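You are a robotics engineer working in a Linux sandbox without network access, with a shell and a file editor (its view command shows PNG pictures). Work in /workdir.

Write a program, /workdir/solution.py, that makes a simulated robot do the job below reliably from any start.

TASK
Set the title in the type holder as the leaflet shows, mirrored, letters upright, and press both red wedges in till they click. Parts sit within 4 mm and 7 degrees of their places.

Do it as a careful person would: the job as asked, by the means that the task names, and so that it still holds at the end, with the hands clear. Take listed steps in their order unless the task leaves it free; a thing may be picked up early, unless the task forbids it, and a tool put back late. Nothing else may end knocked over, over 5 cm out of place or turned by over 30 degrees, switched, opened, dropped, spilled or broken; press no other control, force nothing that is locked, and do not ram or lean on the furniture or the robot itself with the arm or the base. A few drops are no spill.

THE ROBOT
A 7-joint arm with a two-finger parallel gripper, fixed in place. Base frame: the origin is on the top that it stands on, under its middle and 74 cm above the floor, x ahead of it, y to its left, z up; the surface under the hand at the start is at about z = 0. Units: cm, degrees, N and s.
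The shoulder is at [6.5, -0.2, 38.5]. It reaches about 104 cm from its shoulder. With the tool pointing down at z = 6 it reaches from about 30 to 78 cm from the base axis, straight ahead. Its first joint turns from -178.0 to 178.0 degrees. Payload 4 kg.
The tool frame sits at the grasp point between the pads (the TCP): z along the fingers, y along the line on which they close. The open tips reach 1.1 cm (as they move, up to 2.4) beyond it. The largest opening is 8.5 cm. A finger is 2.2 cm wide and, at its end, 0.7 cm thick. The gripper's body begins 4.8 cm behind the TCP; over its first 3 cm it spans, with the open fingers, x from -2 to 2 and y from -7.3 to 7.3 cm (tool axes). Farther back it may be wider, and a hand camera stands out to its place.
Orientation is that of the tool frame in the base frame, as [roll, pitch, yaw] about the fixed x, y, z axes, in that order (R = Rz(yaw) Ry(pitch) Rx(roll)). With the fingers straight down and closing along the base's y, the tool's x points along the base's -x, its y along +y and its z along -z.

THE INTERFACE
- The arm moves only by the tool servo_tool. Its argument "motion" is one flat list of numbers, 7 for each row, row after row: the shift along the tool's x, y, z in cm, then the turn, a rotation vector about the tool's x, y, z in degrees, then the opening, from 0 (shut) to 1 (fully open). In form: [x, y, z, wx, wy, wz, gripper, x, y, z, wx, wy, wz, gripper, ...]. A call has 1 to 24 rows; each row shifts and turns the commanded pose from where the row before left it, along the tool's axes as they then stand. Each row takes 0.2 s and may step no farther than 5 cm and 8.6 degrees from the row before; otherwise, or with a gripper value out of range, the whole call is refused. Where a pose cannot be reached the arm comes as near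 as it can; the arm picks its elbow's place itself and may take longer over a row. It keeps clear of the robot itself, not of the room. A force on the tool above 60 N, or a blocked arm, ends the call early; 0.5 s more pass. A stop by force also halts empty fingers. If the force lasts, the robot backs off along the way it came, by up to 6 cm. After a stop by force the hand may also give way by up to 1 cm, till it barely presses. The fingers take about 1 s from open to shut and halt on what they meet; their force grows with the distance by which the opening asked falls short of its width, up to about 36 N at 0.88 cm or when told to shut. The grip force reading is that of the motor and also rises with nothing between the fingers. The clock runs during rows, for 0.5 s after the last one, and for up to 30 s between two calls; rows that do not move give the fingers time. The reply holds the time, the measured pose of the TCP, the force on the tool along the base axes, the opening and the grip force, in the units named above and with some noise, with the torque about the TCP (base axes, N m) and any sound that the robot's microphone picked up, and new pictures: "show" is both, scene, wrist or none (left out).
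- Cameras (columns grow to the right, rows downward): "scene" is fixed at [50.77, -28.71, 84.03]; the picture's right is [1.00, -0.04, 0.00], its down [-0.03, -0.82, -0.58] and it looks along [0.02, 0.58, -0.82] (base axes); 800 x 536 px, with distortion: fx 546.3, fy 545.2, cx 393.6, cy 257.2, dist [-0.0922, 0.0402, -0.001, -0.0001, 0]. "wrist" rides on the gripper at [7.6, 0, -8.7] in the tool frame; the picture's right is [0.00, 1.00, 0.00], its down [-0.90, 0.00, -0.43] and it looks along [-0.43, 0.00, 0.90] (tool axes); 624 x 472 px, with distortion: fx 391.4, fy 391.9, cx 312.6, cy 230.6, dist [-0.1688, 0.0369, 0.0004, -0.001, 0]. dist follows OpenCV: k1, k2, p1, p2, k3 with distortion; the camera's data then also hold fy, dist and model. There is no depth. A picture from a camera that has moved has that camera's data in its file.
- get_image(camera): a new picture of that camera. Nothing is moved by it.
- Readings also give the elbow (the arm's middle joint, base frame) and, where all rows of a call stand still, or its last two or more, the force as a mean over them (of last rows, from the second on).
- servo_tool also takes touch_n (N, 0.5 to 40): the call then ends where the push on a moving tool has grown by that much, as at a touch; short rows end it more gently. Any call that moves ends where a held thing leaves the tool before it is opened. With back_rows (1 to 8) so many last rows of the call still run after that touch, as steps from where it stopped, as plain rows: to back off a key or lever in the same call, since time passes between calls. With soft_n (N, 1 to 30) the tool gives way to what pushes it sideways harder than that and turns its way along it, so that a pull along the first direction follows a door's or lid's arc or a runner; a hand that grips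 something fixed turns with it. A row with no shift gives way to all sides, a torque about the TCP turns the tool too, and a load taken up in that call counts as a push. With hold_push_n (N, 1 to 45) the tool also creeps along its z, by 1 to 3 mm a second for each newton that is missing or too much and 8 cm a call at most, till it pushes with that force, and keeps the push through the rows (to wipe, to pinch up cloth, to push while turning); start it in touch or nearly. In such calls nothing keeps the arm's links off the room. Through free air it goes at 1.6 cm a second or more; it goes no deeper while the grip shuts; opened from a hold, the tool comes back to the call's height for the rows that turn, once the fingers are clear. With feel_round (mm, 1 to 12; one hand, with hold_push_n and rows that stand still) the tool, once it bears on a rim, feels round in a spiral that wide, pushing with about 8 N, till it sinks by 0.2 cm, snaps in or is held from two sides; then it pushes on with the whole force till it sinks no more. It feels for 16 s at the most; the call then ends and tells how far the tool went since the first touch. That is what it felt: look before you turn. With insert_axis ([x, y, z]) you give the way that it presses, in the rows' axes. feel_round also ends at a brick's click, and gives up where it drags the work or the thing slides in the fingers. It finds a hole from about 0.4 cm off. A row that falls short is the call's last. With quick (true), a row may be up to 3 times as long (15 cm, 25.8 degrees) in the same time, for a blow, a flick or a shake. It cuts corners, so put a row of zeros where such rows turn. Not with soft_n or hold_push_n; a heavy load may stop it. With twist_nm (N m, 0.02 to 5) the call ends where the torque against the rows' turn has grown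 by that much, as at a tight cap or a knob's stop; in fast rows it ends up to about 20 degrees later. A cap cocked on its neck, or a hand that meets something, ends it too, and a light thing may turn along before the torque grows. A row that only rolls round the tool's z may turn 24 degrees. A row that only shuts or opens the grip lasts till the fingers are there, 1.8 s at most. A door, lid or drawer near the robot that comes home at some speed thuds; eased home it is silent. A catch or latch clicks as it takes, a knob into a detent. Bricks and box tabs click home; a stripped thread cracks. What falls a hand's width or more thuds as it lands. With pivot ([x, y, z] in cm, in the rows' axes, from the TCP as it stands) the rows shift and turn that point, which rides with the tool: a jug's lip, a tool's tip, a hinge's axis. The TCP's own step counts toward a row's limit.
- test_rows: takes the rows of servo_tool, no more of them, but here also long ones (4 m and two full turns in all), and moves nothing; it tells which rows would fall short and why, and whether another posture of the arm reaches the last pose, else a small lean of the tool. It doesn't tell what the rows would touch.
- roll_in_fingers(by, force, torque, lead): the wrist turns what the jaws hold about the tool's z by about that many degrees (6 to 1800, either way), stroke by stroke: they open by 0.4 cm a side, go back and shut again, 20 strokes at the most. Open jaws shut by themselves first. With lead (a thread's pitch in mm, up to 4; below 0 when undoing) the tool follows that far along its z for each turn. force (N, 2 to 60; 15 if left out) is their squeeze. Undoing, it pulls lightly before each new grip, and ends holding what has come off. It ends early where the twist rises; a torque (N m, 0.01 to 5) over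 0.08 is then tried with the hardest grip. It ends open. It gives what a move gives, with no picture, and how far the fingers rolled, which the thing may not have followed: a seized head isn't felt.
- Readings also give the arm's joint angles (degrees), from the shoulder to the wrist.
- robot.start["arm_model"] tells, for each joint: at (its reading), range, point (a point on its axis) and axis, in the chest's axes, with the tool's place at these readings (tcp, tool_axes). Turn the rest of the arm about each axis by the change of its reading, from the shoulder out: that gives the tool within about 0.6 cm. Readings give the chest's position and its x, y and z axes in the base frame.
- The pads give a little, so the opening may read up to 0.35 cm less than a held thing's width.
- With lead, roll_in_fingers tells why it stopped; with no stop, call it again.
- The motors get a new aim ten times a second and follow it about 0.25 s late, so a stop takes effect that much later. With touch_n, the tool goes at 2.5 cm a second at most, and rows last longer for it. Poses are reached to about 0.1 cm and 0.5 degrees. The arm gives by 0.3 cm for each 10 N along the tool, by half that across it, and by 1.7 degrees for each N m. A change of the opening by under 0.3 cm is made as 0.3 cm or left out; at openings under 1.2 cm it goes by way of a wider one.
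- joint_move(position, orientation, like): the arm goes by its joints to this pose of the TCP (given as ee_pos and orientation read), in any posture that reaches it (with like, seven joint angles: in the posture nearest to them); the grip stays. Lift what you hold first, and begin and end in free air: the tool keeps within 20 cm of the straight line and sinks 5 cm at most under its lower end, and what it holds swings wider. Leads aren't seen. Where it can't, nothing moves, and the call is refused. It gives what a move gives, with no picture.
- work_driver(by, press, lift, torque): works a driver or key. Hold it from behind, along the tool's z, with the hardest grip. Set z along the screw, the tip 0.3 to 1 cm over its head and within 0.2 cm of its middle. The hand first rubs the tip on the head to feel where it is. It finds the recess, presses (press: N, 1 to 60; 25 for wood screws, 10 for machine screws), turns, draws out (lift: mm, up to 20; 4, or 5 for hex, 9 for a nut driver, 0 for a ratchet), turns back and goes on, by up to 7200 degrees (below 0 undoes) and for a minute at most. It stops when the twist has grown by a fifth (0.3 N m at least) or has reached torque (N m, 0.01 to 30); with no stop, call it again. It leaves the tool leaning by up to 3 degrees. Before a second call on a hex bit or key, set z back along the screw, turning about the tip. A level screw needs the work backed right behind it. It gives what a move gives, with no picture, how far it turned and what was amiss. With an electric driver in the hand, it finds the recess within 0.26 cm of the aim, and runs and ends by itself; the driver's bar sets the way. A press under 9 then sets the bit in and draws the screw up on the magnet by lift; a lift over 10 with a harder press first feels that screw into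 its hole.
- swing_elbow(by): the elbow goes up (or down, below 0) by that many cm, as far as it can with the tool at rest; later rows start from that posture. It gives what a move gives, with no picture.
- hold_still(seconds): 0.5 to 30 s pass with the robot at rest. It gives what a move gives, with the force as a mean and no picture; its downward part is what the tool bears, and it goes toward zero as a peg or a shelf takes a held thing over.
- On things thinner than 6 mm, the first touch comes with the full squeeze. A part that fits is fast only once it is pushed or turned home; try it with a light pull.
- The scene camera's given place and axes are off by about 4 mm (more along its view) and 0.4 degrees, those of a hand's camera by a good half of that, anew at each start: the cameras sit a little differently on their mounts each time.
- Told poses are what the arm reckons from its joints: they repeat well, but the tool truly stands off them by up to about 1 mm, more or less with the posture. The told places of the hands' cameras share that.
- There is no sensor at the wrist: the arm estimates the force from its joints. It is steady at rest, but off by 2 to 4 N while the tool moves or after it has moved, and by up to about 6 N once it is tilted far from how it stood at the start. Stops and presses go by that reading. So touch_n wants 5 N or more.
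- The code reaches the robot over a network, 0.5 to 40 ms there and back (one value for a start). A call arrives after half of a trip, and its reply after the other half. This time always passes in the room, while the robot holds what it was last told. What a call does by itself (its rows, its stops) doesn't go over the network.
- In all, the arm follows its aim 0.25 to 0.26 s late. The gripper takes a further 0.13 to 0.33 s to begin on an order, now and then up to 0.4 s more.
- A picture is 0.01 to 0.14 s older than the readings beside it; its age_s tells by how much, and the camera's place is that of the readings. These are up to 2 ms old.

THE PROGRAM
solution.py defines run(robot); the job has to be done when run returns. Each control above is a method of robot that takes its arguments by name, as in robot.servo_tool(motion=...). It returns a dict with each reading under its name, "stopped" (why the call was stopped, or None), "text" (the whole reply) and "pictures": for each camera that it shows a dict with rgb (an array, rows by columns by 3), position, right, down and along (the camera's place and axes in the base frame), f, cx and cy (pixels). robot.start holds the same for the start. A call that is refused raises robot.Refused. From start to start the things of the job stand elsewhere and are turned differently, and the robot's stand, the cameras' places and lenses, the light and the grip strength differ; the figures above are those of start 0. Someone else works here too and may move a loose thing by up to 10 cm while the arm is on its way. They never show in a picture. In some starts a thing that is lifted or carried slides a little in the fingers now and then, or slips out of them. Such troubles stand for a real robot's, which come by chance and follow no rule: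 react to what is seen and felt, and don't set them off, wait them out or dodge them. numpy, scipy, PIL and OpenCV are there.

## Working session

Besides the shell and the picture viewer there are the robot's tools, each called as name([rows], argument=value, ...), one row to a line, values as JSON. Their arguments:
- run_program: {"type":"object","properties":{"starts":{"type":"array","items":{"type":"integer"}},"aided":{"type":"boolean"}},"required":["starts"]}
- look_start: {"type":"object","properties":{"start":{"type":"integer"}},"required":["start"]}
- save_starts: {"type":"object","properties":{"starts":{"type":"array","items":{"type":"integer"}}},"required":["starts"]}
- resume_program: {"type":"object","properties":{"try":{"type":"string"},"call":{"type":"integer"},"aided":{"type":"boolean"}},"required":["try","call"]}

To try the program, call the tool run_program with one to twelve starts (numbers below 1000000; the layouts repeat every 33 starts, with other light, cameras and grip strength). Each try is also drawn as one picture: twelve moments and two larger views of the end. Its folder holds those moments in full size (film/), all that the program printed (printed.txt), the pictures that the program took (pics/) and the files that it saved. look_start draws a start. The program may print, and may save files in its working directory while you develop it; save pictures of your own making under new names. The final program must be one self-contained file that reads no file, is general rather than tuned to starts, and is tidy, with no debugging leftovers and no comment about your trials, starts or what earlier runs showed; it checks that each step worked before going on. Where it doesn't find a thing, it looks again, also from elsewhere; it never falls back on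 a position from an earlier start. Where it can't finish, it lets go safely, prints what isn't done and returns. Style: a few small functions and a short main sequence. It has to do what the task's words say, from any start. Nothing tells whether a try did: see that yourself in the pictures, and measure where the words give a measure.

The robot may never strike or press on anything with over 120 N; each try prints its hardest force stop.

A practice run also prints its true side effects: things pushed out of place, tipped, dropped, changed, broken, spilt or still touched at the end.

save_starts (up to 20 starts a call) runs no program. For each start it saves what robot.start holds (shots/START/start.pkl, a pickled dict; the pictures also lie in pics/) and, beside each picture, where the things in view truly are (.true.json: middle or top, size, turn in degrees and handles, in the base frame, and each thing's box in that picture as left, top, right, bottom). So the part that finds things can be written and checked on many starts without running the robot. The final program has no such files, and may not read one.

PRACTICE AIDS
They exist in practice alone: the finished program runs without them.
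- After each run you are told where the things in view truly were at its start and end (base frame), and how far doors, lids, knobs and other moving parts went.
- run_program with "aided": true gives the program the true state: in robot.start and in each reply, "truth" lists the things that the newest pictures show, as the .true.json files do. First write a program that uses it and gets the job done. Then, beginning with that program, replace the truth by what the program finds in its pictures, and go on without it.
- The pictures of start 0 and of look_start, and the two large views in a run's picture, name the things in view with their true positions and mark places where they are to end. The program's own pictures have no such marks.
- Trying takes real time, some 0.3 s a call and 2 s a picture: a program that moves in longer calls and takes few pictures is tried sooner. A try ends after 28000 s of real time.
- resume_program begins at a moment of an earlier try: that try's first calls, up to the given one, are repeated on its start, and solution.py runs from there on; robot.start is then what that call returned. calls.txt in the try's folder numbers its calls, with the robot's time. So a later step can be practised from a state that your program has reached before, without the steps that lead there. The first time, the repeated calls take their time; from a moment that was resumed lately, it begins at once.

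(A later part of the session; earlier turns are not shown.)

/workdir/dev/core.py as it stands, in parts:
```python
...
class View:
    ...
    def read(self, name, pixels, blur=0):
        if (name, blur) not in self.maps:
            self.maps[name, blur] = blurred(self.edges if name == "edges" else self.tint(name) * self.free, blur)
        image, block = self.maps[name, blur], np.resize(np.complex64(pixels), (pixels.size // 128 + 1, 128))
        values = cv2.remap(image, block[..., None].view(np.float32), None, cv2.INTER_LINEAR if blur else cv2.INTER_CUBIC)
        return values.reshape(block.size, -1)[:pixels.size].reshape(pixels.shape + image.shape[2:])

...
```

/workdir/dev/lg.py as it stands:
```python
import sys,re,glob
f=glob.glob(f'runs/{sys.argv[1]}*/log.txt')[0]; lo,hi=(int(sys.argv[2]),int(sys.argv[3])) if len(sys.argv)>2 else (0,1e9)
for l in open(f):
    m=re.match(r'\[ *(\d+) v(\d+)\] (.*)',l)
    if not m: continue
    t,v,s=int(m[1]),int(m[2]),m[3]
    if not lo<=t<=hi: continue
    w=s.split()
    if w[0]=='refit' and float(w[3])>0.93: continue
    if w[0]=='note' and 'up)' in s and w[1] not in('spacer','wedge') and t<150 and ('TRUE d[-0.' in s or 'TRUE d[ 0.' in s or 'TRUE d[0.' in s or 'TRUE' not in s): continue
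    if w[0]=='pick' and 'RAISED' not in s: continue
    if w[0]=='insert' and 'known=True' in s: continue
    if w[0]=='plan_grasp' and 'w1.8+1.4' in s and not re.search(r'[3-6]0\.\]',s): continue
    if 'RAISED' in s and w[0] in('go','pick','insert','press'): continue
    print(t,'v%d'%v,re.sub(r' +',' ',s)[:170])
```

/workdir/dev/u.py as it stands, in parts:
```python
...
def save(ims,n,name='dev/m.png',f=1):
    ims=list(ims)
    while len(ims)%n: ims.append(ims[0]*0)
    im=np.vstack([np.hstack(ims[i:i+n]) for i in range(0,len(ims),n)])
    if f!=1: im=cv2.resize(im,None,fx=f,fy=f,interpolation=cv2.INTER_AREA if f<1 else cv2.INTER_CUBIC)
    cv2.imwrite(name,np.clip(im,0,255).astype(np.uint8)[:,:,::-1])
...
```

run_program(starts=[3,4,5,7,16,20,28,31], aided=true)

```text
start 3: the program ran to its end; ended at 1273 s after 766 calls; force stops 0; side effects: none; picture: runs/016_start3/film.png
truly, at the start (base frame, cm): type holder middle [46.8, 25.1, 1.2], turned -109.0 degrees; letter m type middle [30.3, 16.5, 1.9], turned 62.0 degrees; letter i type middle [35.6, 13.4, 1.9], turned 65.0 degrees; letter n type middle [38.4, 5.8, 1.9], turned 62.0 degrees; letter u type middle [33.0, 8.9, 1.9], turned 63.0 degrees; letter t type middle [25.0, 7.5, 1.9], turned 65.0 degrees; letter e type middle [35.8, 1.3, 1.9], turned 56.0 degrees; letter s type middle [27.7, 12.0, 1.9], turned 56.0 degrees; spacer block middle [49.2, 49.2, 1.8], turned 63.0 degrees; figure two type middle [51.8, 53.7, 1.9], turned 65.0 degrees; figure zero type middle [57.3, 38.5, 1.9], turned 63.0 degrees; figure two type middle [54.6, 46.1, 1.9], turned 62.0 degrees; figure six type middle [46.6, 44.7, 1.9], turned 54.0 degrees; spacer block middle [57.2, 50.6, 1.8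], turned 54.0 degrees; locking wedge middle [60.0, 43.0, 2.2], turned 60.0 degrees; locking wedge middle [73.3, 52.5, 0.7], turned 105.0 degrees
truly, at the end (base frame, cm): type holder middle [46.8, 25.1, 1.2], turned -109.0 degrees; letter m type middle [47.7, 19.1, 2.8], turned -109.0 degrees; letter i type middle [48.2, 20.7, 2.8], turned -109.0 degrees; letter n type middle [48.7, 22.0, 2.8], turned -109.0 degrees; letter u type middle [49.2, 23.7, 2.8], turned -109.0 degrees; letter t type middle [49.8, 25.3, 2.8], turned -108.0 degrees; letter e type middle [50.3, 26.8, 2.8], turned -109.0 degrees; letter s type middle [50.8, 28.2, 2.8], turned -109.0 degrees; spacer block middle [43.1, 21.1, 2.7], turned 72.0 degrees; figure two type middle [44.5, 25.6, 2.8], turned -108.0 degrees; figure zero type middle [44.2, 24.3, 2.8], turned -108.0 degrees; figure two type middle [43.7, 23.0, 2.8], turned -108.0 degrees; figure six type middle [45.0, 26.9, 2.8], turned -109.0 degrees; spacer block middle [45.7, 29.0, 2.7], turned 72.0 degrees; locking wedge middle [51.2, 29.6, 3.1], turned 72.0 degrees; locking wedge middle [46.5, 31.2, 3.1], turned -108.0 degrees

start 4: the program ran to its end; ended at 964 s after 617 calls; force stops 0; side effects: none; picture: runs/016_start4/film.png
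truly, at the start (base frame, cm): type holder middle [50.6, -15.8, 1.2], turned 10.0 degrees; letter m type middle [33.6, -10.9, 1.9], turned 8.0 degrees; letter i type middle [34.3, -17.0, 1.9], turned 11.0 degrees; letter n type middle [29.8, -23.8, 1.9], turned 8.0 degrees; letter u type middle [29.1, -17.6, 1.9], turned 9.0 degrees; letter t type middle [23.2, -12.0, 1.9], turned 11.0 degrees; letter e type middle [24.6, -24.3, 1.9], turned 2.0 degrees; letter s type middle [28.4, -11.4, 1.9], turned 2.0 degrees; spacer block middle [71.1, -6.6, 1.8], turned 9.0 degrees; figure two type middle [76.3, -6.0, 1.9], turned 11.0 degrees; figure zero type middle [67.4, -19.5, 1.9], turned 9.0 degrees; figure two type middle [71.8, -12.8, 1.9], turned 8.0 degrees; figure six type middle [66.0, -7.2, 1.9], turned 0.0 degrees; spacer block middle [77.0, -12.2, 1.8], turned 0.0 degrees; locking wedge middle [89.4, -17.8, 0.7], turned -89.0 degrees; locking wedge middle [77.7, -18.4, 2.2], turned 6.0 degrees
truly, at the end (base frame, cm): type holder middle [50.6, -15.8, 1.2], turned 10.0 degrees; letter m type middle [55.4, -12.3, 2.8], turned 10.0 degrees; letter i type middle [53.8, -12.5, 2.8], turned 10.0 degrees; letter n type middle [52.4, -12.7, 2.8], turned 10.0 degrees; letter u type middle [50.6, -13.1, 2.8], turned 10.0 degrees; letter t type middle [49.0, -13.3, 2.8], turned 10.0 degrees; letter e type middle [47.5, -13.6, 2.8], turned 10.0 degrees; letter s type middle [46.0, -13.9, 2.8], turned 10.0 degrees; spacer block middle [55.9, -17.2, 2.7], turned 10.0 degrees; figure two type middle [51.2, -18.1, 2.8], turned 10.0 degrees; figure zero type middle [52.5, -17.8, 2.8], turned 10.0 degrees; figure two type middle [53.8, -17.6, 2.8], turned 10.0 degrees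; figure six type middle [49.9, -18.3, 2.8], turned 10.0 degrees; spacer block middle [47.7, -18.7, 2.7], turned 10.0 degrees; locking wedge middle [45.3, -19.1, 3.1], turned -170.0 degrees; locking wedge middle [44.5, -14.1, 3.1], turned 10.0 degrees

start 5: the program ran to its end; ended at 1017 s after 540 calls; force stops 0; side effects: none; picture: runs/016_start5/film.png
truly, at the start (base frame, cm): type holder middle [48.2, 20.4, 1.2], turned -172.0 degrees; letter m type middle [29.0, 14.2, 1.9], turned 59.0 degrees; letter i type middle [34.2, 10.8, 1.9], turned 62.0 degrees; letter n type middle [36.6, 3.1, 1.9], turned 59.0 degrees; letter u type middle [31.4, 6.4, 1.9], turned 60.0 degrees; letter t type middle [23.4, 5.4, 1.9], turned 62.0 degrees; letter e type middle [33.8, -1.3, 1.9], turned 53.0 degrees; letter s type middle [26.2, 9.8, 1.9], turned 53.0 degrees; spacer block middle [49.5, 45.9, 1.8], turned 60.0 degrees; figure two type middle [52.4, 50.3, 1.9], turned 62.0 degrees; figure zero type middle [57.1, 34.8, 1.9], turned 60.0 degrees; figure two type middle [54.8, 42.5, 1.9], turned 59.0 degrees; figure six type middle [46.7, 41.5, 1.9], turned 51.0 degrees; spacer block middle [57.6, 46.9, 1.8], turned 51.0 degrees; locking wedge middle [60.0, 39.2, 2.2], turned 57.0 degrees; locking wedge middle [69.8, 51.3, 0.7], turned 6.0 degrees
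truly, at the end (base frame, cm): type holder middle [48.2, 20.4, 1.2], turned -172.0 degrees; letter m type middle [43.3, 17.0, 2.8], turned -172.0 degrees; letter i type middle [44.8, 17.2, 2.8], turned -172.0 degrees; letter n type middle [46.2, 17.4, 2.8], turned -172.0 degrees; letter u type middle [48.0, 17.6, 2.8], turned -172.0 degrees; letter t type middle [49.8, 17.9, 2.8], turned -172.0 degrees; letter e type middle [51.3, 18.1, 2.8], turned -172.0 degrees; letter s type middle [58.4, 13.2, 0.7], turned 171.0 degrees; spacer block middle [49.5, 45.9, 1.8], turned 60.0 degrees; figure six type middle [46.7, 41.5, 1.9], turned 51.0 degrees; locking wedge middle [69.8, 51.3, 0.7], turned 6.0 degrees; figure type tray middle [54.8, 42.5, 0.7], turned 57.0 degrees; letter type tray middle [31.4, 6.4, 0.7], turned 57.0 degrees; letter r type middle [28.6, 2.1, 1.9], turned 51.0 degrees; spine title leaflet middle [23.3, 39.9, 13.3], turned 59.0 degrees
] > _LIMIT or sum(p.failures for p in _S['bench'].pieces) > 14: raise _Abort()
                                                                                        ^^^^^^^^^^^^^^
<run_path>._Abort

start 7: the program ran to its end; ended at 508 s after 281 calls; force stops 0; side effects: none; picture: runs/016_start7/film.png
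truly, at the start (base frame, cm): type holder middle [47.6, -17.1, 1.2], turned 136.0 degrees; letter m type middle [31.7, -9.9, 1.9], turned 3.0 degrees; letter i type middle [31.8, -16.1, 1.9], turned 6.0 degrees; letter n type middle [26.8, -22.4, 1.9], turned 3.0 degrees; letter u type middle [26.6, -16.2, 1.9], turned 4.0 degrees; letter t type middle [21.3, -10.1, 1.9], turned 6.0 degrees; letter e type middle [21.6, -22.5, 1.9], turned -3.0 degrees; letter s type middle [26.5, -10.0, 1.9], turned -3.0 degrees; spacer block middle [69.5, -9.2, 1.8], turned 4.0 degrees; figure two type middle [74.7, -9.1, 1.9], turned 6.0 degrees; figure zero type middle [64.6, -21.7, 1.9], turned 4.0 degrees; figure two type middle [69.6, -15.4, 1.9], turned 3.0 degrees; figure six type middle [64.3, -9.3, 1.9], turned -5.0 degrees; spacer block middle [74.8, -15.3, 1.8], turned -5.0 degrees; locking wedge middle [84.1, -27.0, 0.7], turned -110.0 degrees; locking wedge middle [82.9, -20.5, 0.7], turned 115.0 degrees
truly, at the end (base frame, cm): type holder middle [47.6, -17.1, 1.2], turned 136.0 degrees; letter m type middle [41.8, -15.3, 2.8], turned 136.0 degrees; letter i type middle [43.0, -16.4, 2.8], turned 136.0 degrees; letter n type middle [44.1, -17.4, 2.8], turned 136.0 degrees; letter u type middle [43.4, -30.7, 1.4], turned 5.0 degrees; letter t type middle [21.3, -10.1, 1.9], turned 6.0 degrees; letter e type middle [21.6, -22.5, 1.9], turned -3.0 degrees; letter s type middle [26.5, -10.0, 1.9], turned -3.0 degrees; spacer block middle [69.5, -9.2, 1.8], turned 4.0 degrees; figure two type middle [74.7, -9.1, 1.9], turned 6.0 degrees; figure zero type middle [64.6, -21.7, 1.9], turned 4.0 degrees; figure six type middle [64.3, -9.3, 1.9], turned -5.0 degrees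; spacer block middle [74.8, -15.3, 1.8], turned -5.0 degrees; locking wedge middle [84.1, -27.0, 0.7], turned -110.0 degrees; locking wedge middle [82.9, -20.5, 0.7], turned 115.0 degrees; letter type tray middle [26.6, -16.2, 0.7], turned 1.0 degrees
Not done, as the U could not be set: M I N U T E S wedge; spacer 2 0 2 6 spacer wedge

start 16: the program ran to its end; ended at 1400 s after 820 calls; force stops 0; side effects: none; picture: runs/016_start16/film.png
truly, at the start (base frame, cm): type holder middle [52.8, 5.4, 1.2], turned -145.0 degrees; letter m type middle [36.0, -0.5, 1.9], turned 34.0 degrees; letter i type middle [39.2, -5.8, 1.9], turned 37.0 degrees; letter n type middle [38.1, -13.8, 1.9], turned 34.0 degrees; letter u type middle [34.8, -8.5, 1.9], turned 35.0 degrees; letter t type middle [27.1, -6.0, 1.9], turned 37.0 degrees; letter e type middle [33.6, -16.5, 1.9], turned 28.0 degrees; letter s type middle [31.6, -3.2, 1.9], turned 28.0 degrees; spacer block middle [68.2, 19.3, 1.8], turned 35.0 degrees; figure two type middle [72.6, 22.0, 1.9], turned 37.0 degrees; figure zero type middle [70.2, 6.0, 1.9], turned 35.0 degrees; figure two type middle [71.4, 14.0, 1.9], turned 34.0 degrees; figure six type middle [63.7, 16.6, 1.9], turned 26.0 degrees; spacer block middle [75.8, 16.8, 1.8], turned 26.0 degrees; locking wedge middle [91.7, 12.4, 0.7], turned -158.0 degrees; locking wedge middle [86.3, 18.5, 0.7], turned 61.0 degrees
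truly, at the end (base frame, cm): type holder middle [52.8, 5.4, 1.2], turned -145.0 degrees; letter m type middle [49.9, 0.2, 2.8], turned -145.0 degrees; letter i type middle [51.2, 1.1, 2.8], turned -145.0 degrees; letter n type middle [52.4, 1.9, 2.8], turned -145.0 degrees; letter u type middle [53.8, 3.0, 2.8], turned -145.0 degrees; letter t type middle [55.3, 3.9, 2.8], turned -145.0 degrees; letter e type middle [56.5, 4.8, 2.8], turned -145.0 degrees; letter s type middle [57.7, 5.6, 2.8], turned -145.0 degrees; spacer block middle [47.4, 4.5, 2.7], turned -146.0 degrees; figure two type middle [51.3, 7.2, 2.8], turned -145.0 degrees; figure zero type middle [50.2, 6.4, 2.8], turned -145.0 degrees; figure two type middle [49.1, 5.7, 2.8], turned -145.0 degrees; figure six type middle [52.4, 8.0, 2.8], turned -145.0 degrees; spacer block middle [54.2, 9.3, 2.7], turned 35.0 degrees; locking wedge middle [54.9, -16.9, 0.7], turned -109.0 degrees; locking wedge middle [59.0, 6.5, 3.1], turned -145.0 degrees
] > _LIMIT or sum(p.failures for p in _S['bench'].pieces) > 14: raise _Abort()
                                                                                        ^^^^^^^^^^^^^^
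<run_path>._Abort

start 20: the program ran to its end; ended at 1190 s after 695 calls; force stops 0; side effects: none; picture: runs/016_start20/film.png
truly, at the start (base frame, cm): type holder middle [50.2, -4.1, 1.2], turned -44.0 degrees; letter m type middle [29.6, -5.3, 1.9], turned 34.0 degrees; letter i type middle [32.9, -10.5, 1.9], turned 37.0 degrees; letter n type middle [31.8, -18.6, 1.9], turned 34.0 degrees; letter u type middle [28.5, -13.3, 1.9], turned 35.0 degrees; letter t type middle [20.8, -10.8, 1.9], turned 37.0 degrees; letter e type middle [27.4, -21.3, 1.9], turned 28.0 degrees; letter s type middle [25.2, -8.1, 1.9], turned 28.0 degrees; spacer block middle [61.6, 14.8, 1.8], turned 35.0 degrees; figure two type middle [66.0, 17.6, 1.9], turned 37.0 degrees; figure zero type middle [63.8, 1.6, 1.9], turned 35.0 degrees; figure two type middle [64.9, 9.6, 1.9], turned 34.0 degrees; figure six type middle [57.2, 12.1, 1.9], turned 26.0 degrees; spacer block middle [69.3, 12.4, 1.8], turned 26.0 degrees; locking wedge middle [79.1, 3.5, 0.7], turned 172.0 degrees; locking wedge middle [83.7, 11.6, 0.7], turned 115.0 degrees
truly, at the end (base frame, cm): type holder middle [50.2, -4.1, 1.2], turned -44.0 degrees; letter m type middle [56.0, -5.8, 2.8], turned -44.0 degrees; letter i type middle [54.8, -4.7, 2.8], turned -44.0 degrees; letter n type middle [53.8, -3.8, 2.8], turned -44.0 degrees; letter u type middle [52.5, -2.5, 2.8], turned -44.0 degrees; letter t type middle [51.3, -1.3, 2.8], turned -44.0 degrees; letter e type middle [50.2, -0.3, 2.8], turned -44.0 degrees; letter s type middle [49.0, 0.8, 2.8], turned -44.0 degrees; spacer block middle [52.3, -9.2, 2.7], turned -44.0 degrees; figure two type middle [48.9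, -5.9, 2.8], turned -44.0 degrees; figure zero type middle [49.8, -6.8, 2.8], turned -44.0 degrees; figure two type middle [50.8, -7.7, 2.8], turned -44.0 degrees; figure six type middle [47.9, -4.9, 2.8], turned -44.0 degrees; spacer block middle [54.1, -26.3, 0.9], turned 62.0 degrees; locking wedge middle [48.0, 1.8, 3.1], turned 136.0 degrees; locking wedge middle [83.7, 11.6, 0.7], turned 115.0 degrees
] > _LIMIT or sum(p.failures for p in _S['bench'].pieces) > 14: raise _Abort()
                                                                                        ^^^^^^^^^^^^^^
<run_path>._Abort

start 28: the program ran to its end; ended at 28 s after 21 calls; force stops 0; side effects: none; picture: runs/016_start28/film.png
truly, at the start (base frame, cm): type holder middle [26.7, 46.3, 1.2], turned 15.0 degrees; letter m type middle [34.0, 63.3, 1.9], turned -91.0 degrees; letter i type middle [27.8, 63.5, 1.9], turned -88.0 degrees; letter n type middle [21.8, 69.0, 1.9], turned -91.0 degrees; letter u type middle [28.0, 68.7, 1.9], turned -90.0 degrees; letter t type middle [34.4, 73.7, 1.9], turned -88.0 degrees; letter e type middle [22.0, 74.2, 1.9], turned -97.0 degrees; letter s type middle [34.2, 68.5, 1.9], turned -97.0 degrees; spacer block middle [32.3, 25.5, 1.8], turned -90.0 degrees; figure two type middle [32.0, 20.3, 1.9], turned -88.0 degrees; figure zero type middle [20.1, 31.2, 1.9], turned -90.0 degrees; figure two type middle [26.1, 25.8, 1.9], turned -91.0 degrees; figure six type middle [32.5, 30.7, 1.9], turned -99.0 degrees; spacer block middle [25.8, 20.6, 1.8], turned -99.0 degrees; locking wedge middle [19.9, 26.1, 2.2], turned -93.0 degrees; locking wedge middle [19.7, 20.9, 2.2], turned -93.0 degrees
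truly, at the end (base frame, cm): type holder middle [26.7, 46.3, 1.2], turned 15.0 degrees; letter m type middle [34.0, 63.3, 1.9], turned -91.0 degrees; letter i type middle [27.8, 63.5, 1.9], turned -88.0 degrees; letter n type middle [21.8, 69.0, 1.9], turned -91.0 degrees; letter u type middle [28.0, 68.7, 1.9], turned -90.0 degrees; letter t type middle [34.4, 73.7, 1.9], turned -88.0 degrees; letter e type middle [22.0, 74.2, 1.9], turned -97.0 degrees; letter s type middle [34.2, 68.5, 1.9], turned -97.0 degrees; spacer block middle [32.3, 25.5, 1.8], turned -90.0 degrees; figure two type middle [32.0, 20.3, 1.9], turned -88.0 degrees; figure zero type middle [20.1, 31.2, 1.9], turned -90.0 degrees; figure two type middle [26.1, 25.8, 1.9], turned -91.0 degrees; figure six type middle [32.5, 30.7, 1.9], turned -99.0 degrees; spacer block middle [25.8, 20.6, 1.8], turned -99.0 degrees; locking wedge middle [19.9, 26.1, 2.2], turned -93.0 degrees; locking wedge middle [19.7, 20.9, 2.2], turned -93.0 degrees
Not done, as the holder, the trays and the leaflet were not all found: M I N U T E S wedge; spacer 2 0 2 6 spacer wedge

start 31: the program ran to its end; ended at 1404 s after 740 calls; force stops 0; side effects: none; picture: runs/016_start31/film.png
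truly, at the start (base frame, cm): type holder middle [33.4, 8.6, 1.2], turned -118.0 degrees; letter m type middle [40.0, 24.0, 1.9], turned -97.0 degrees; letter i type middle [33.9, 24.9, 1.9], turned -94.0 degrees; letter n type middle [28.6, 31.0, 1.9], turned -97.0 degrees; letter u type middle [34.7, 30.1, 1.9], turned -96.0 degrees; letter t type middle [41.6, 34.2, 1.9], turned -94.0 degrees; letter e type middle [29.4, 36.2, 1.9], turned -103.0 degrees; letter s type middle [40.8, 29.1, 1.9], turned -103.0 degrees; spacer block middle [34.0, -13.4, 1.8], turned -96.0 degrees; figure two type middle [33.2, -18.5, 1.9], turned -94.0 degrees; figure zero type middle [22.6, -6.3, 1.9], turned -96.0 degrees; figure two type middle [27.9, -12.4, 1.9], turned -97.0 degrees; figure six type middle [34.9, -8.2, 1.9], turned -105.0 degrees; spacer block middle [27.1, -17.5, 1.8], turned -105.0 degrees; locking wedge middle [21.8, -11.4, 2.2], turned -99.0 degrees; locking wedge middle [21.7, -24.3, 0.7], turned -19.0 degrees
truly, at the end (base frame, cm): type holder middle [33.4, 8.6, 1.2], turned -118.0 degrees; letter m type middle [13.2, 25.1, 0.9], turned -106.0 degrees; letter i type middle [33.9, 24.9, 1.9], turned -94.0 degrees; letter n type middle [28.6, 31.0, 1.9], turned -97.0 degrees; letter u type middle [34.7, 30.1, 1.9], turned -96.0 degrees; letter t type middle [41.6, 34.2, 1.9], turned -94.0 degrees; letter e type middle [29.4, 36.2, 1.9], turned -103.0 degrees; letter s type middle [40.8, 29.1, 1.9], turned -103.0 degrees; spacer block middle [34.0, -13.4, 1.8], turned -96.0 degrees; figure two type middle [33.2, -18.5, 1.9], turned -94.0 degrees; figure zero type middle [22.6, -6.3, 1.9], turned -96.0 degrees; figure two type middle [27.9, -12.4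, 1.9], turned -97.0 degrees; figure six type middle [34.9, -8.2, 1.9], turned -105.0 degrees; spacer block middle [27.1, -17.5, 1.8], turned -105.0 degrees; locking wedge middle [21.8, -11.4, 2.2], turned -99.0 degrees; locking wedge middle [21.7, -24.3, 0.7], turned -19.0 degrees
] > _LIMIT or sum(p.failures for p in _S['bench'].pieces) > 14: raise _Abort()
                                                                                        ^^^^^^^^^^^^^^
<run_path>._Abort
```

```bash
cd /workdir; for d in runs/016_start*; do echo $d $(tail -n1 $d/log.txt) inj $(grep -c INJECTED $d/log.txt) $(grep -c "press ok" $d/log.txt); grep PRINT $d/log.txt | sed 's/.*PRINT //' | sort | uniq -c | tr -s ' ' | tr '\n' ';'; echo; done
```

```text
runs/016_start16 [1400 v141] END real 2440s inj 8 1
 1 I: it slipped out of the fingers; 1 M: it slipped out of the fingers; 1 N: it slipped out of the fingers; 1 S: it slipped out of the fingers; 1 T: it slipped out of the fingers; 1 U: it slipped out of the fingers; 1 spacer: it slipped out of the fingers; 1 wedge: it slipped out of the fingers;
runs/016_start20 [1190 v131] END real 2052s inj 7 1
 1 0: it slipped out of the fingers; 1 2: it slipped out of the fingers; 1 E: it slipped out of the fingers; 1 N: it is no longer where it was; 1 N: it slipped out of the fingers; 1 T: it slipped out of the fingers; 1 U: it slipped out of the fingers; 1 spacer: it slipped out of the fingers; 7 spacer: there is no way to that place;
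runs/016_start28 [ 28 v4] END real 46s inj 0 0
 1 Not done, as the holder, the trays and the leaflet were not all found: M I N U T E S wedge; spacer 2 0 2 6 spacer wedge;
runs/016_start3 [1274 v132] END real 2274s inj 7 2
 1 0: it slipped out of the fingers; 2 2: it slipped out of the fingers; 1 6: it slipped out of the fingers; 1 I: it slipped out of the fingers; 1 N: it slipped out of the fingers; 1 wedge: it slipped out of the fingers; 1 wedge: the fingers did not close on it;
runs/016_start31 [1404 v122] END real 2346s inj 1 0
 1 M: it slipped out of the fingers;
runs/016_start4 [ 964 v107] END real 1757s inj 7 2
 1 0: it slipped out of the fingers; 1 2: it slipped out of the fingers; 1 E: it slipped out of the fingers; 1 I: it slipped out of the fingers; 1 S: it slipped out of the fingers; 1 T: the fingers met something; 1 spacer: it slipped out of the fingers; 1 wedge: it slipped out of the fingers;
runs/016_start5 [1017 v101] END real 1712s inj 5 0
 3 E: it slipped out of the fingers; 1 M: it slipped out of the fingers; 1 M: there is no way to that place; 1 S: it slipped out of the fingers; 7 S: there is no way to that place; 1 T: it slipped out of the fingers; 1 U: it slipped out of the fingers;
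runs/016_start7 [ 508 v62] END real 954s inj 3 0
 1 I: it slipped out of the fingers; 1 N: it slipped out of the fingers; 1 Not done, as the U could not be set: M I N U T E S wedge; spacer 2 0 2 6 spacer wedge; 1 U: it slipped out of the fingers; 9 U: there is no way to that place;
```

```bash
cd /workdir; python dev/lg.py 016_start7 100 330 | grep -v can_follow | cut -c1-150 | head -40; grep can_follow runs/016_start7/log.txt | sed -n '1p;7p;13p' | cut -c1-260; echo; grep -c can_follow runs/016_start*/log.txt
```

```text
100 v13 note wedge (82.83 -20.58 0.70 y115 up[-1.0, 0.0, -0.0]) headed=True fit 1.37 TRUE d[0.07 0.08 0. ] y115 t90 
100 v13 note spacer (74.81 -15.32 1.75 y-5 up) headed=True fit 0.82 TRUE d[-0.01 0.02 0.05] y-5 t0 
100 v13 note spacer (69.52 -9.19 1.75 y3 up) headed=True fit 0.75 TRUE d[-0.02 -0.01 0.05] y4 t0 
100 v13 survey [ 70.5 -13.3] r13 lost: ['wedge'] 85s
171 v17 INJECTED I 9 [ 42. -21.4 9.7 -116. 0. ]
172 v17 send RAISED it slipped out of the fingers
172 v17 PRINT I: it slipped out of the fingers
185 v20 note I (41.04 -24.03 0.50 y-75 up[1.0, 0.0, -0.0]) headed=True fit 1.55 TRUE d[ 0.06 0.03 -0. ] y86 t90 
185 v20 survey [ 42.36 -20.75] r8 lost: ['wedge'] 21s
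185 v20 plan_grasp I w1.8+1.4 held[-0.4 0. 2.88] [ 41. -26. 3. -104. -30.] -> [ 49. -37. 3. -133. 60.] 
216 v21 put_down I (47.63 -39.11 1.36 y47 up) 22s
230 v24 note I (47.64 -39.15 1.40 y47 up) headed=True fit 1.13 TRUE d[-0.04 0.05 0. ] y47 t0 
230 v24 survey [ 47.63 -39.11] r8 lost: ['wedge'] 22s
276 v28 INJECTED N 0 [ 35.4 -25.2 9.8 -177.4 0.3]
278 v28 send RAISED it slipped out of the fingers
278 v28 PRINT N: it slipped out of the fingers
290 v31 note N (29.40 -23.15 1.90 y-0 up) headed=True fit 0.96 TRUE d[-0. -0.05 0. ] y0 t0 
290 v31 survey [ 35.82 -25.12] r8 lost: ['wedge'] 19s

runs/016_start16/log.txt:6
runs/016_start20/log.txt:0
runs/016_start28/log.txt:0
runs/016_start3/log.txt:12
runs/016_start31/log.txt:0
runs/016_start4/log.txt:6
runs/016_start5/log.txt:12
runs/016_start7/log.txt:0
```

```bash
cd /workdir && cat runs/016_start28/log.txt | cut -c1-150; python dev/lg.py 016_start31 0 420 | grep -v can_follow | cut -c1-150 | head -40;  cat > dev/t1.py <<'E'
exec(open('dev/core.py').read()); exec(open('dev/u.py').read())
save([cv2.imread(f)[:,:,::-1] for f in ('shots/28/pics/000_scene.png','shots/31/pics/000_scene.png',sorted(glob.glob('runs/016_start28/pics/*scene.png'))[2],sorted(glob.glob('runs/016_start28/pics/*scene.png'))[4])],2,f=.85)
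E
python dev/t1.py
```

```text
[   9 v0] unwind 65 10s
[  14 v1] unwind 35 4s
[  19 v2] unwind 5 4s
[  25 v3] unwind -25 4s
[  27 v4] get_bearings RAISED the holder, the trays and the leaflet were not all found
[  27 v4] PRINT Not done, as the holder, the trays and the leaflet were not all found: M I N U T E S wedge; spacer 2 0 2 6 spacer wedge
[  28 v4] END real 46s
0 v0 find_holder 0.92 (32.72 11.96 1.20 y-117 up) 
0 v0 find_leaflet 1.00 (55.63 7.99 13.20 y-97 up[0.0, 0.87, 0.5]) 
11 v0 unwind 24 13s
13 v1 find_holder 1.26 (33.46 8.54 1.20 y-118 up) 
36 v7 calibrate 0.74 [-0.13 0. 0.04] (33.40 8.58 1.20 y-118 up) 3s
36 v7 get_bearings red [[23.0, -10.0], [22.0, -24.0]] 62s
50 v10 note wedge (21.82 -11.42 2.20 y-102 up) headed=False fit 1.43 TRUE d[-0.02 0.02 -0. ] y-99 t0 
50 v10 note spacer (34.06 -13.43 1.75 y-97 up) headed=True fit 0.76 TRUE d[-0.06 0.03 0.05] y-96 t0 
50 v10 note spacer (27.09 -17.55 1.75 y-105 up) headed=True fit 0.70 TRUE d[0.01 0.05 0.05] y-105 t0 
50 v10 note wedge (21.68 -24.30 0.90 y-110 up[0.0, -1.0, -0.0]) headed=False fit 1.20 TRUE d[ 0.02 -0. -0.2 ] y-19 t90 
50 v10 survey [ 28.36 -11.75] r13 lost: ['M', 'I', 'N', 'U', 'T', 'E', 'S', 'R'] 148s
96 v13 survey [35.02 31.51] r13 lost: [] 95s
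130 v14 INJECTED M 11 [33.7 3.3 10. 62.2 -9.9]
132 v14 send RAISED it slipped out of the fingers
132 v14 PRINT M: it slipped out of the fingers
141 v17 note M (36.65 3.75 3.30 y-107 up[0.0, -1.0, 0.0]) headed=True fit 1.36 TRUE d[ 0.05 0.05 -0. ] y-106 t90 
141 v17 survey [33.47 2.86] r8 lost: [] 19s
141 v17 plan_grasp M None 11s
141 v17 plan_grasp M w2.8+1.4 held[-0.4 0. 2.48] [ 37. 5. 5. 73. -30.] -> [ 14. 27. 3. 74. -30.] 
178 v18 put_down M (13.29 25.15 0.92 y-106 up[0.0, -1.0, 0.0]) 27s
193 v21 note M (13.31 25.21 0.90 y-106 up[0.0, -1.0, 0.0]) headed=True fit 1.50 TRUE d[-0.01 -0.01 -0. ] y-106 t90 
193 v21 survey [13.29 25.15] r8 lost: [] 24s
193 v21 plan_grasp M None 4s
193 v21 plan_grasp M w2.8+1.4 held[-0.4 0. 2.48] [ 14. 27. 3. 74. -30.] -> [ 14. 27. 3. 74. -30.] 
223 v22 put_down M (13.15 25.11 0.93 y-106 up[0.01, -1.0, -0.0]) 17s
243 v25 note M (13.16 25.11 0.90 y-106 up[0.0, -1.0, 0.0]) headed=True fit 1.49 TRUE d[-0.06 -0.01 0. ] y-106 t90 
243 v25 survey [13.15 25.11] r8 lost: [] 26s
243 v25 plan_grasp M None 4s
243 v25 plan_grasp M w2.8+1.4 held[-0.4 0. 2.48] [ 14. 27. 3. 74. -30.] -> [ 14. 27. 3. 74. -30.] 
270 v26 put_down M (13.15 25.12 0.92 y-106 up[0.0, -1.0, -0.0]) 16s
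290 v29 note M (13.21 25.10 0.90 y-105 up[0.0, -1.0, -0.0]) headed=True fit 1.47 TRUE d[-0.01 -0. 0. ] y-105 t90 
290 v29 survey [13.15 25.12] r8 lost: [] 27s
290 v29 plan_grasp M None 5s
290 v29 plan_grasp M w2.8+1.4 held[-0.4 -0. 2.48] [ 14. 27. 3. 75. -30.] -> [ 14. 27. 3. 74. -30.] 
319 v30 put_down M (13.24 25.10 0.93 y-106 up[0.0, -1.0, -0.0]) 18s
334 v33 note M (13.26 25.09 0.90 y-106 up[0.0, -1.0, -0.0]) headed=True fit 1.48 TRUE d[-0.06 0.01 0. ] y-106 t90 
334 v33 survey [13.24 25.1 ] r8 lost: [] 26s
334 v33 plan_grasp M None 6s
334 v33 plan_grasp M w2.8+1.4 held[-0.5 -0. 2.48] [ 14. 27. 3. 74. -30.] -> [ 14. 27. 3. 74. -30.] 
367 v34 put_down M (13.22 25.11 0.98 y-106 up[0.01, -1.0, -0.0]) 16s
```

View /workdir/dev/m.png

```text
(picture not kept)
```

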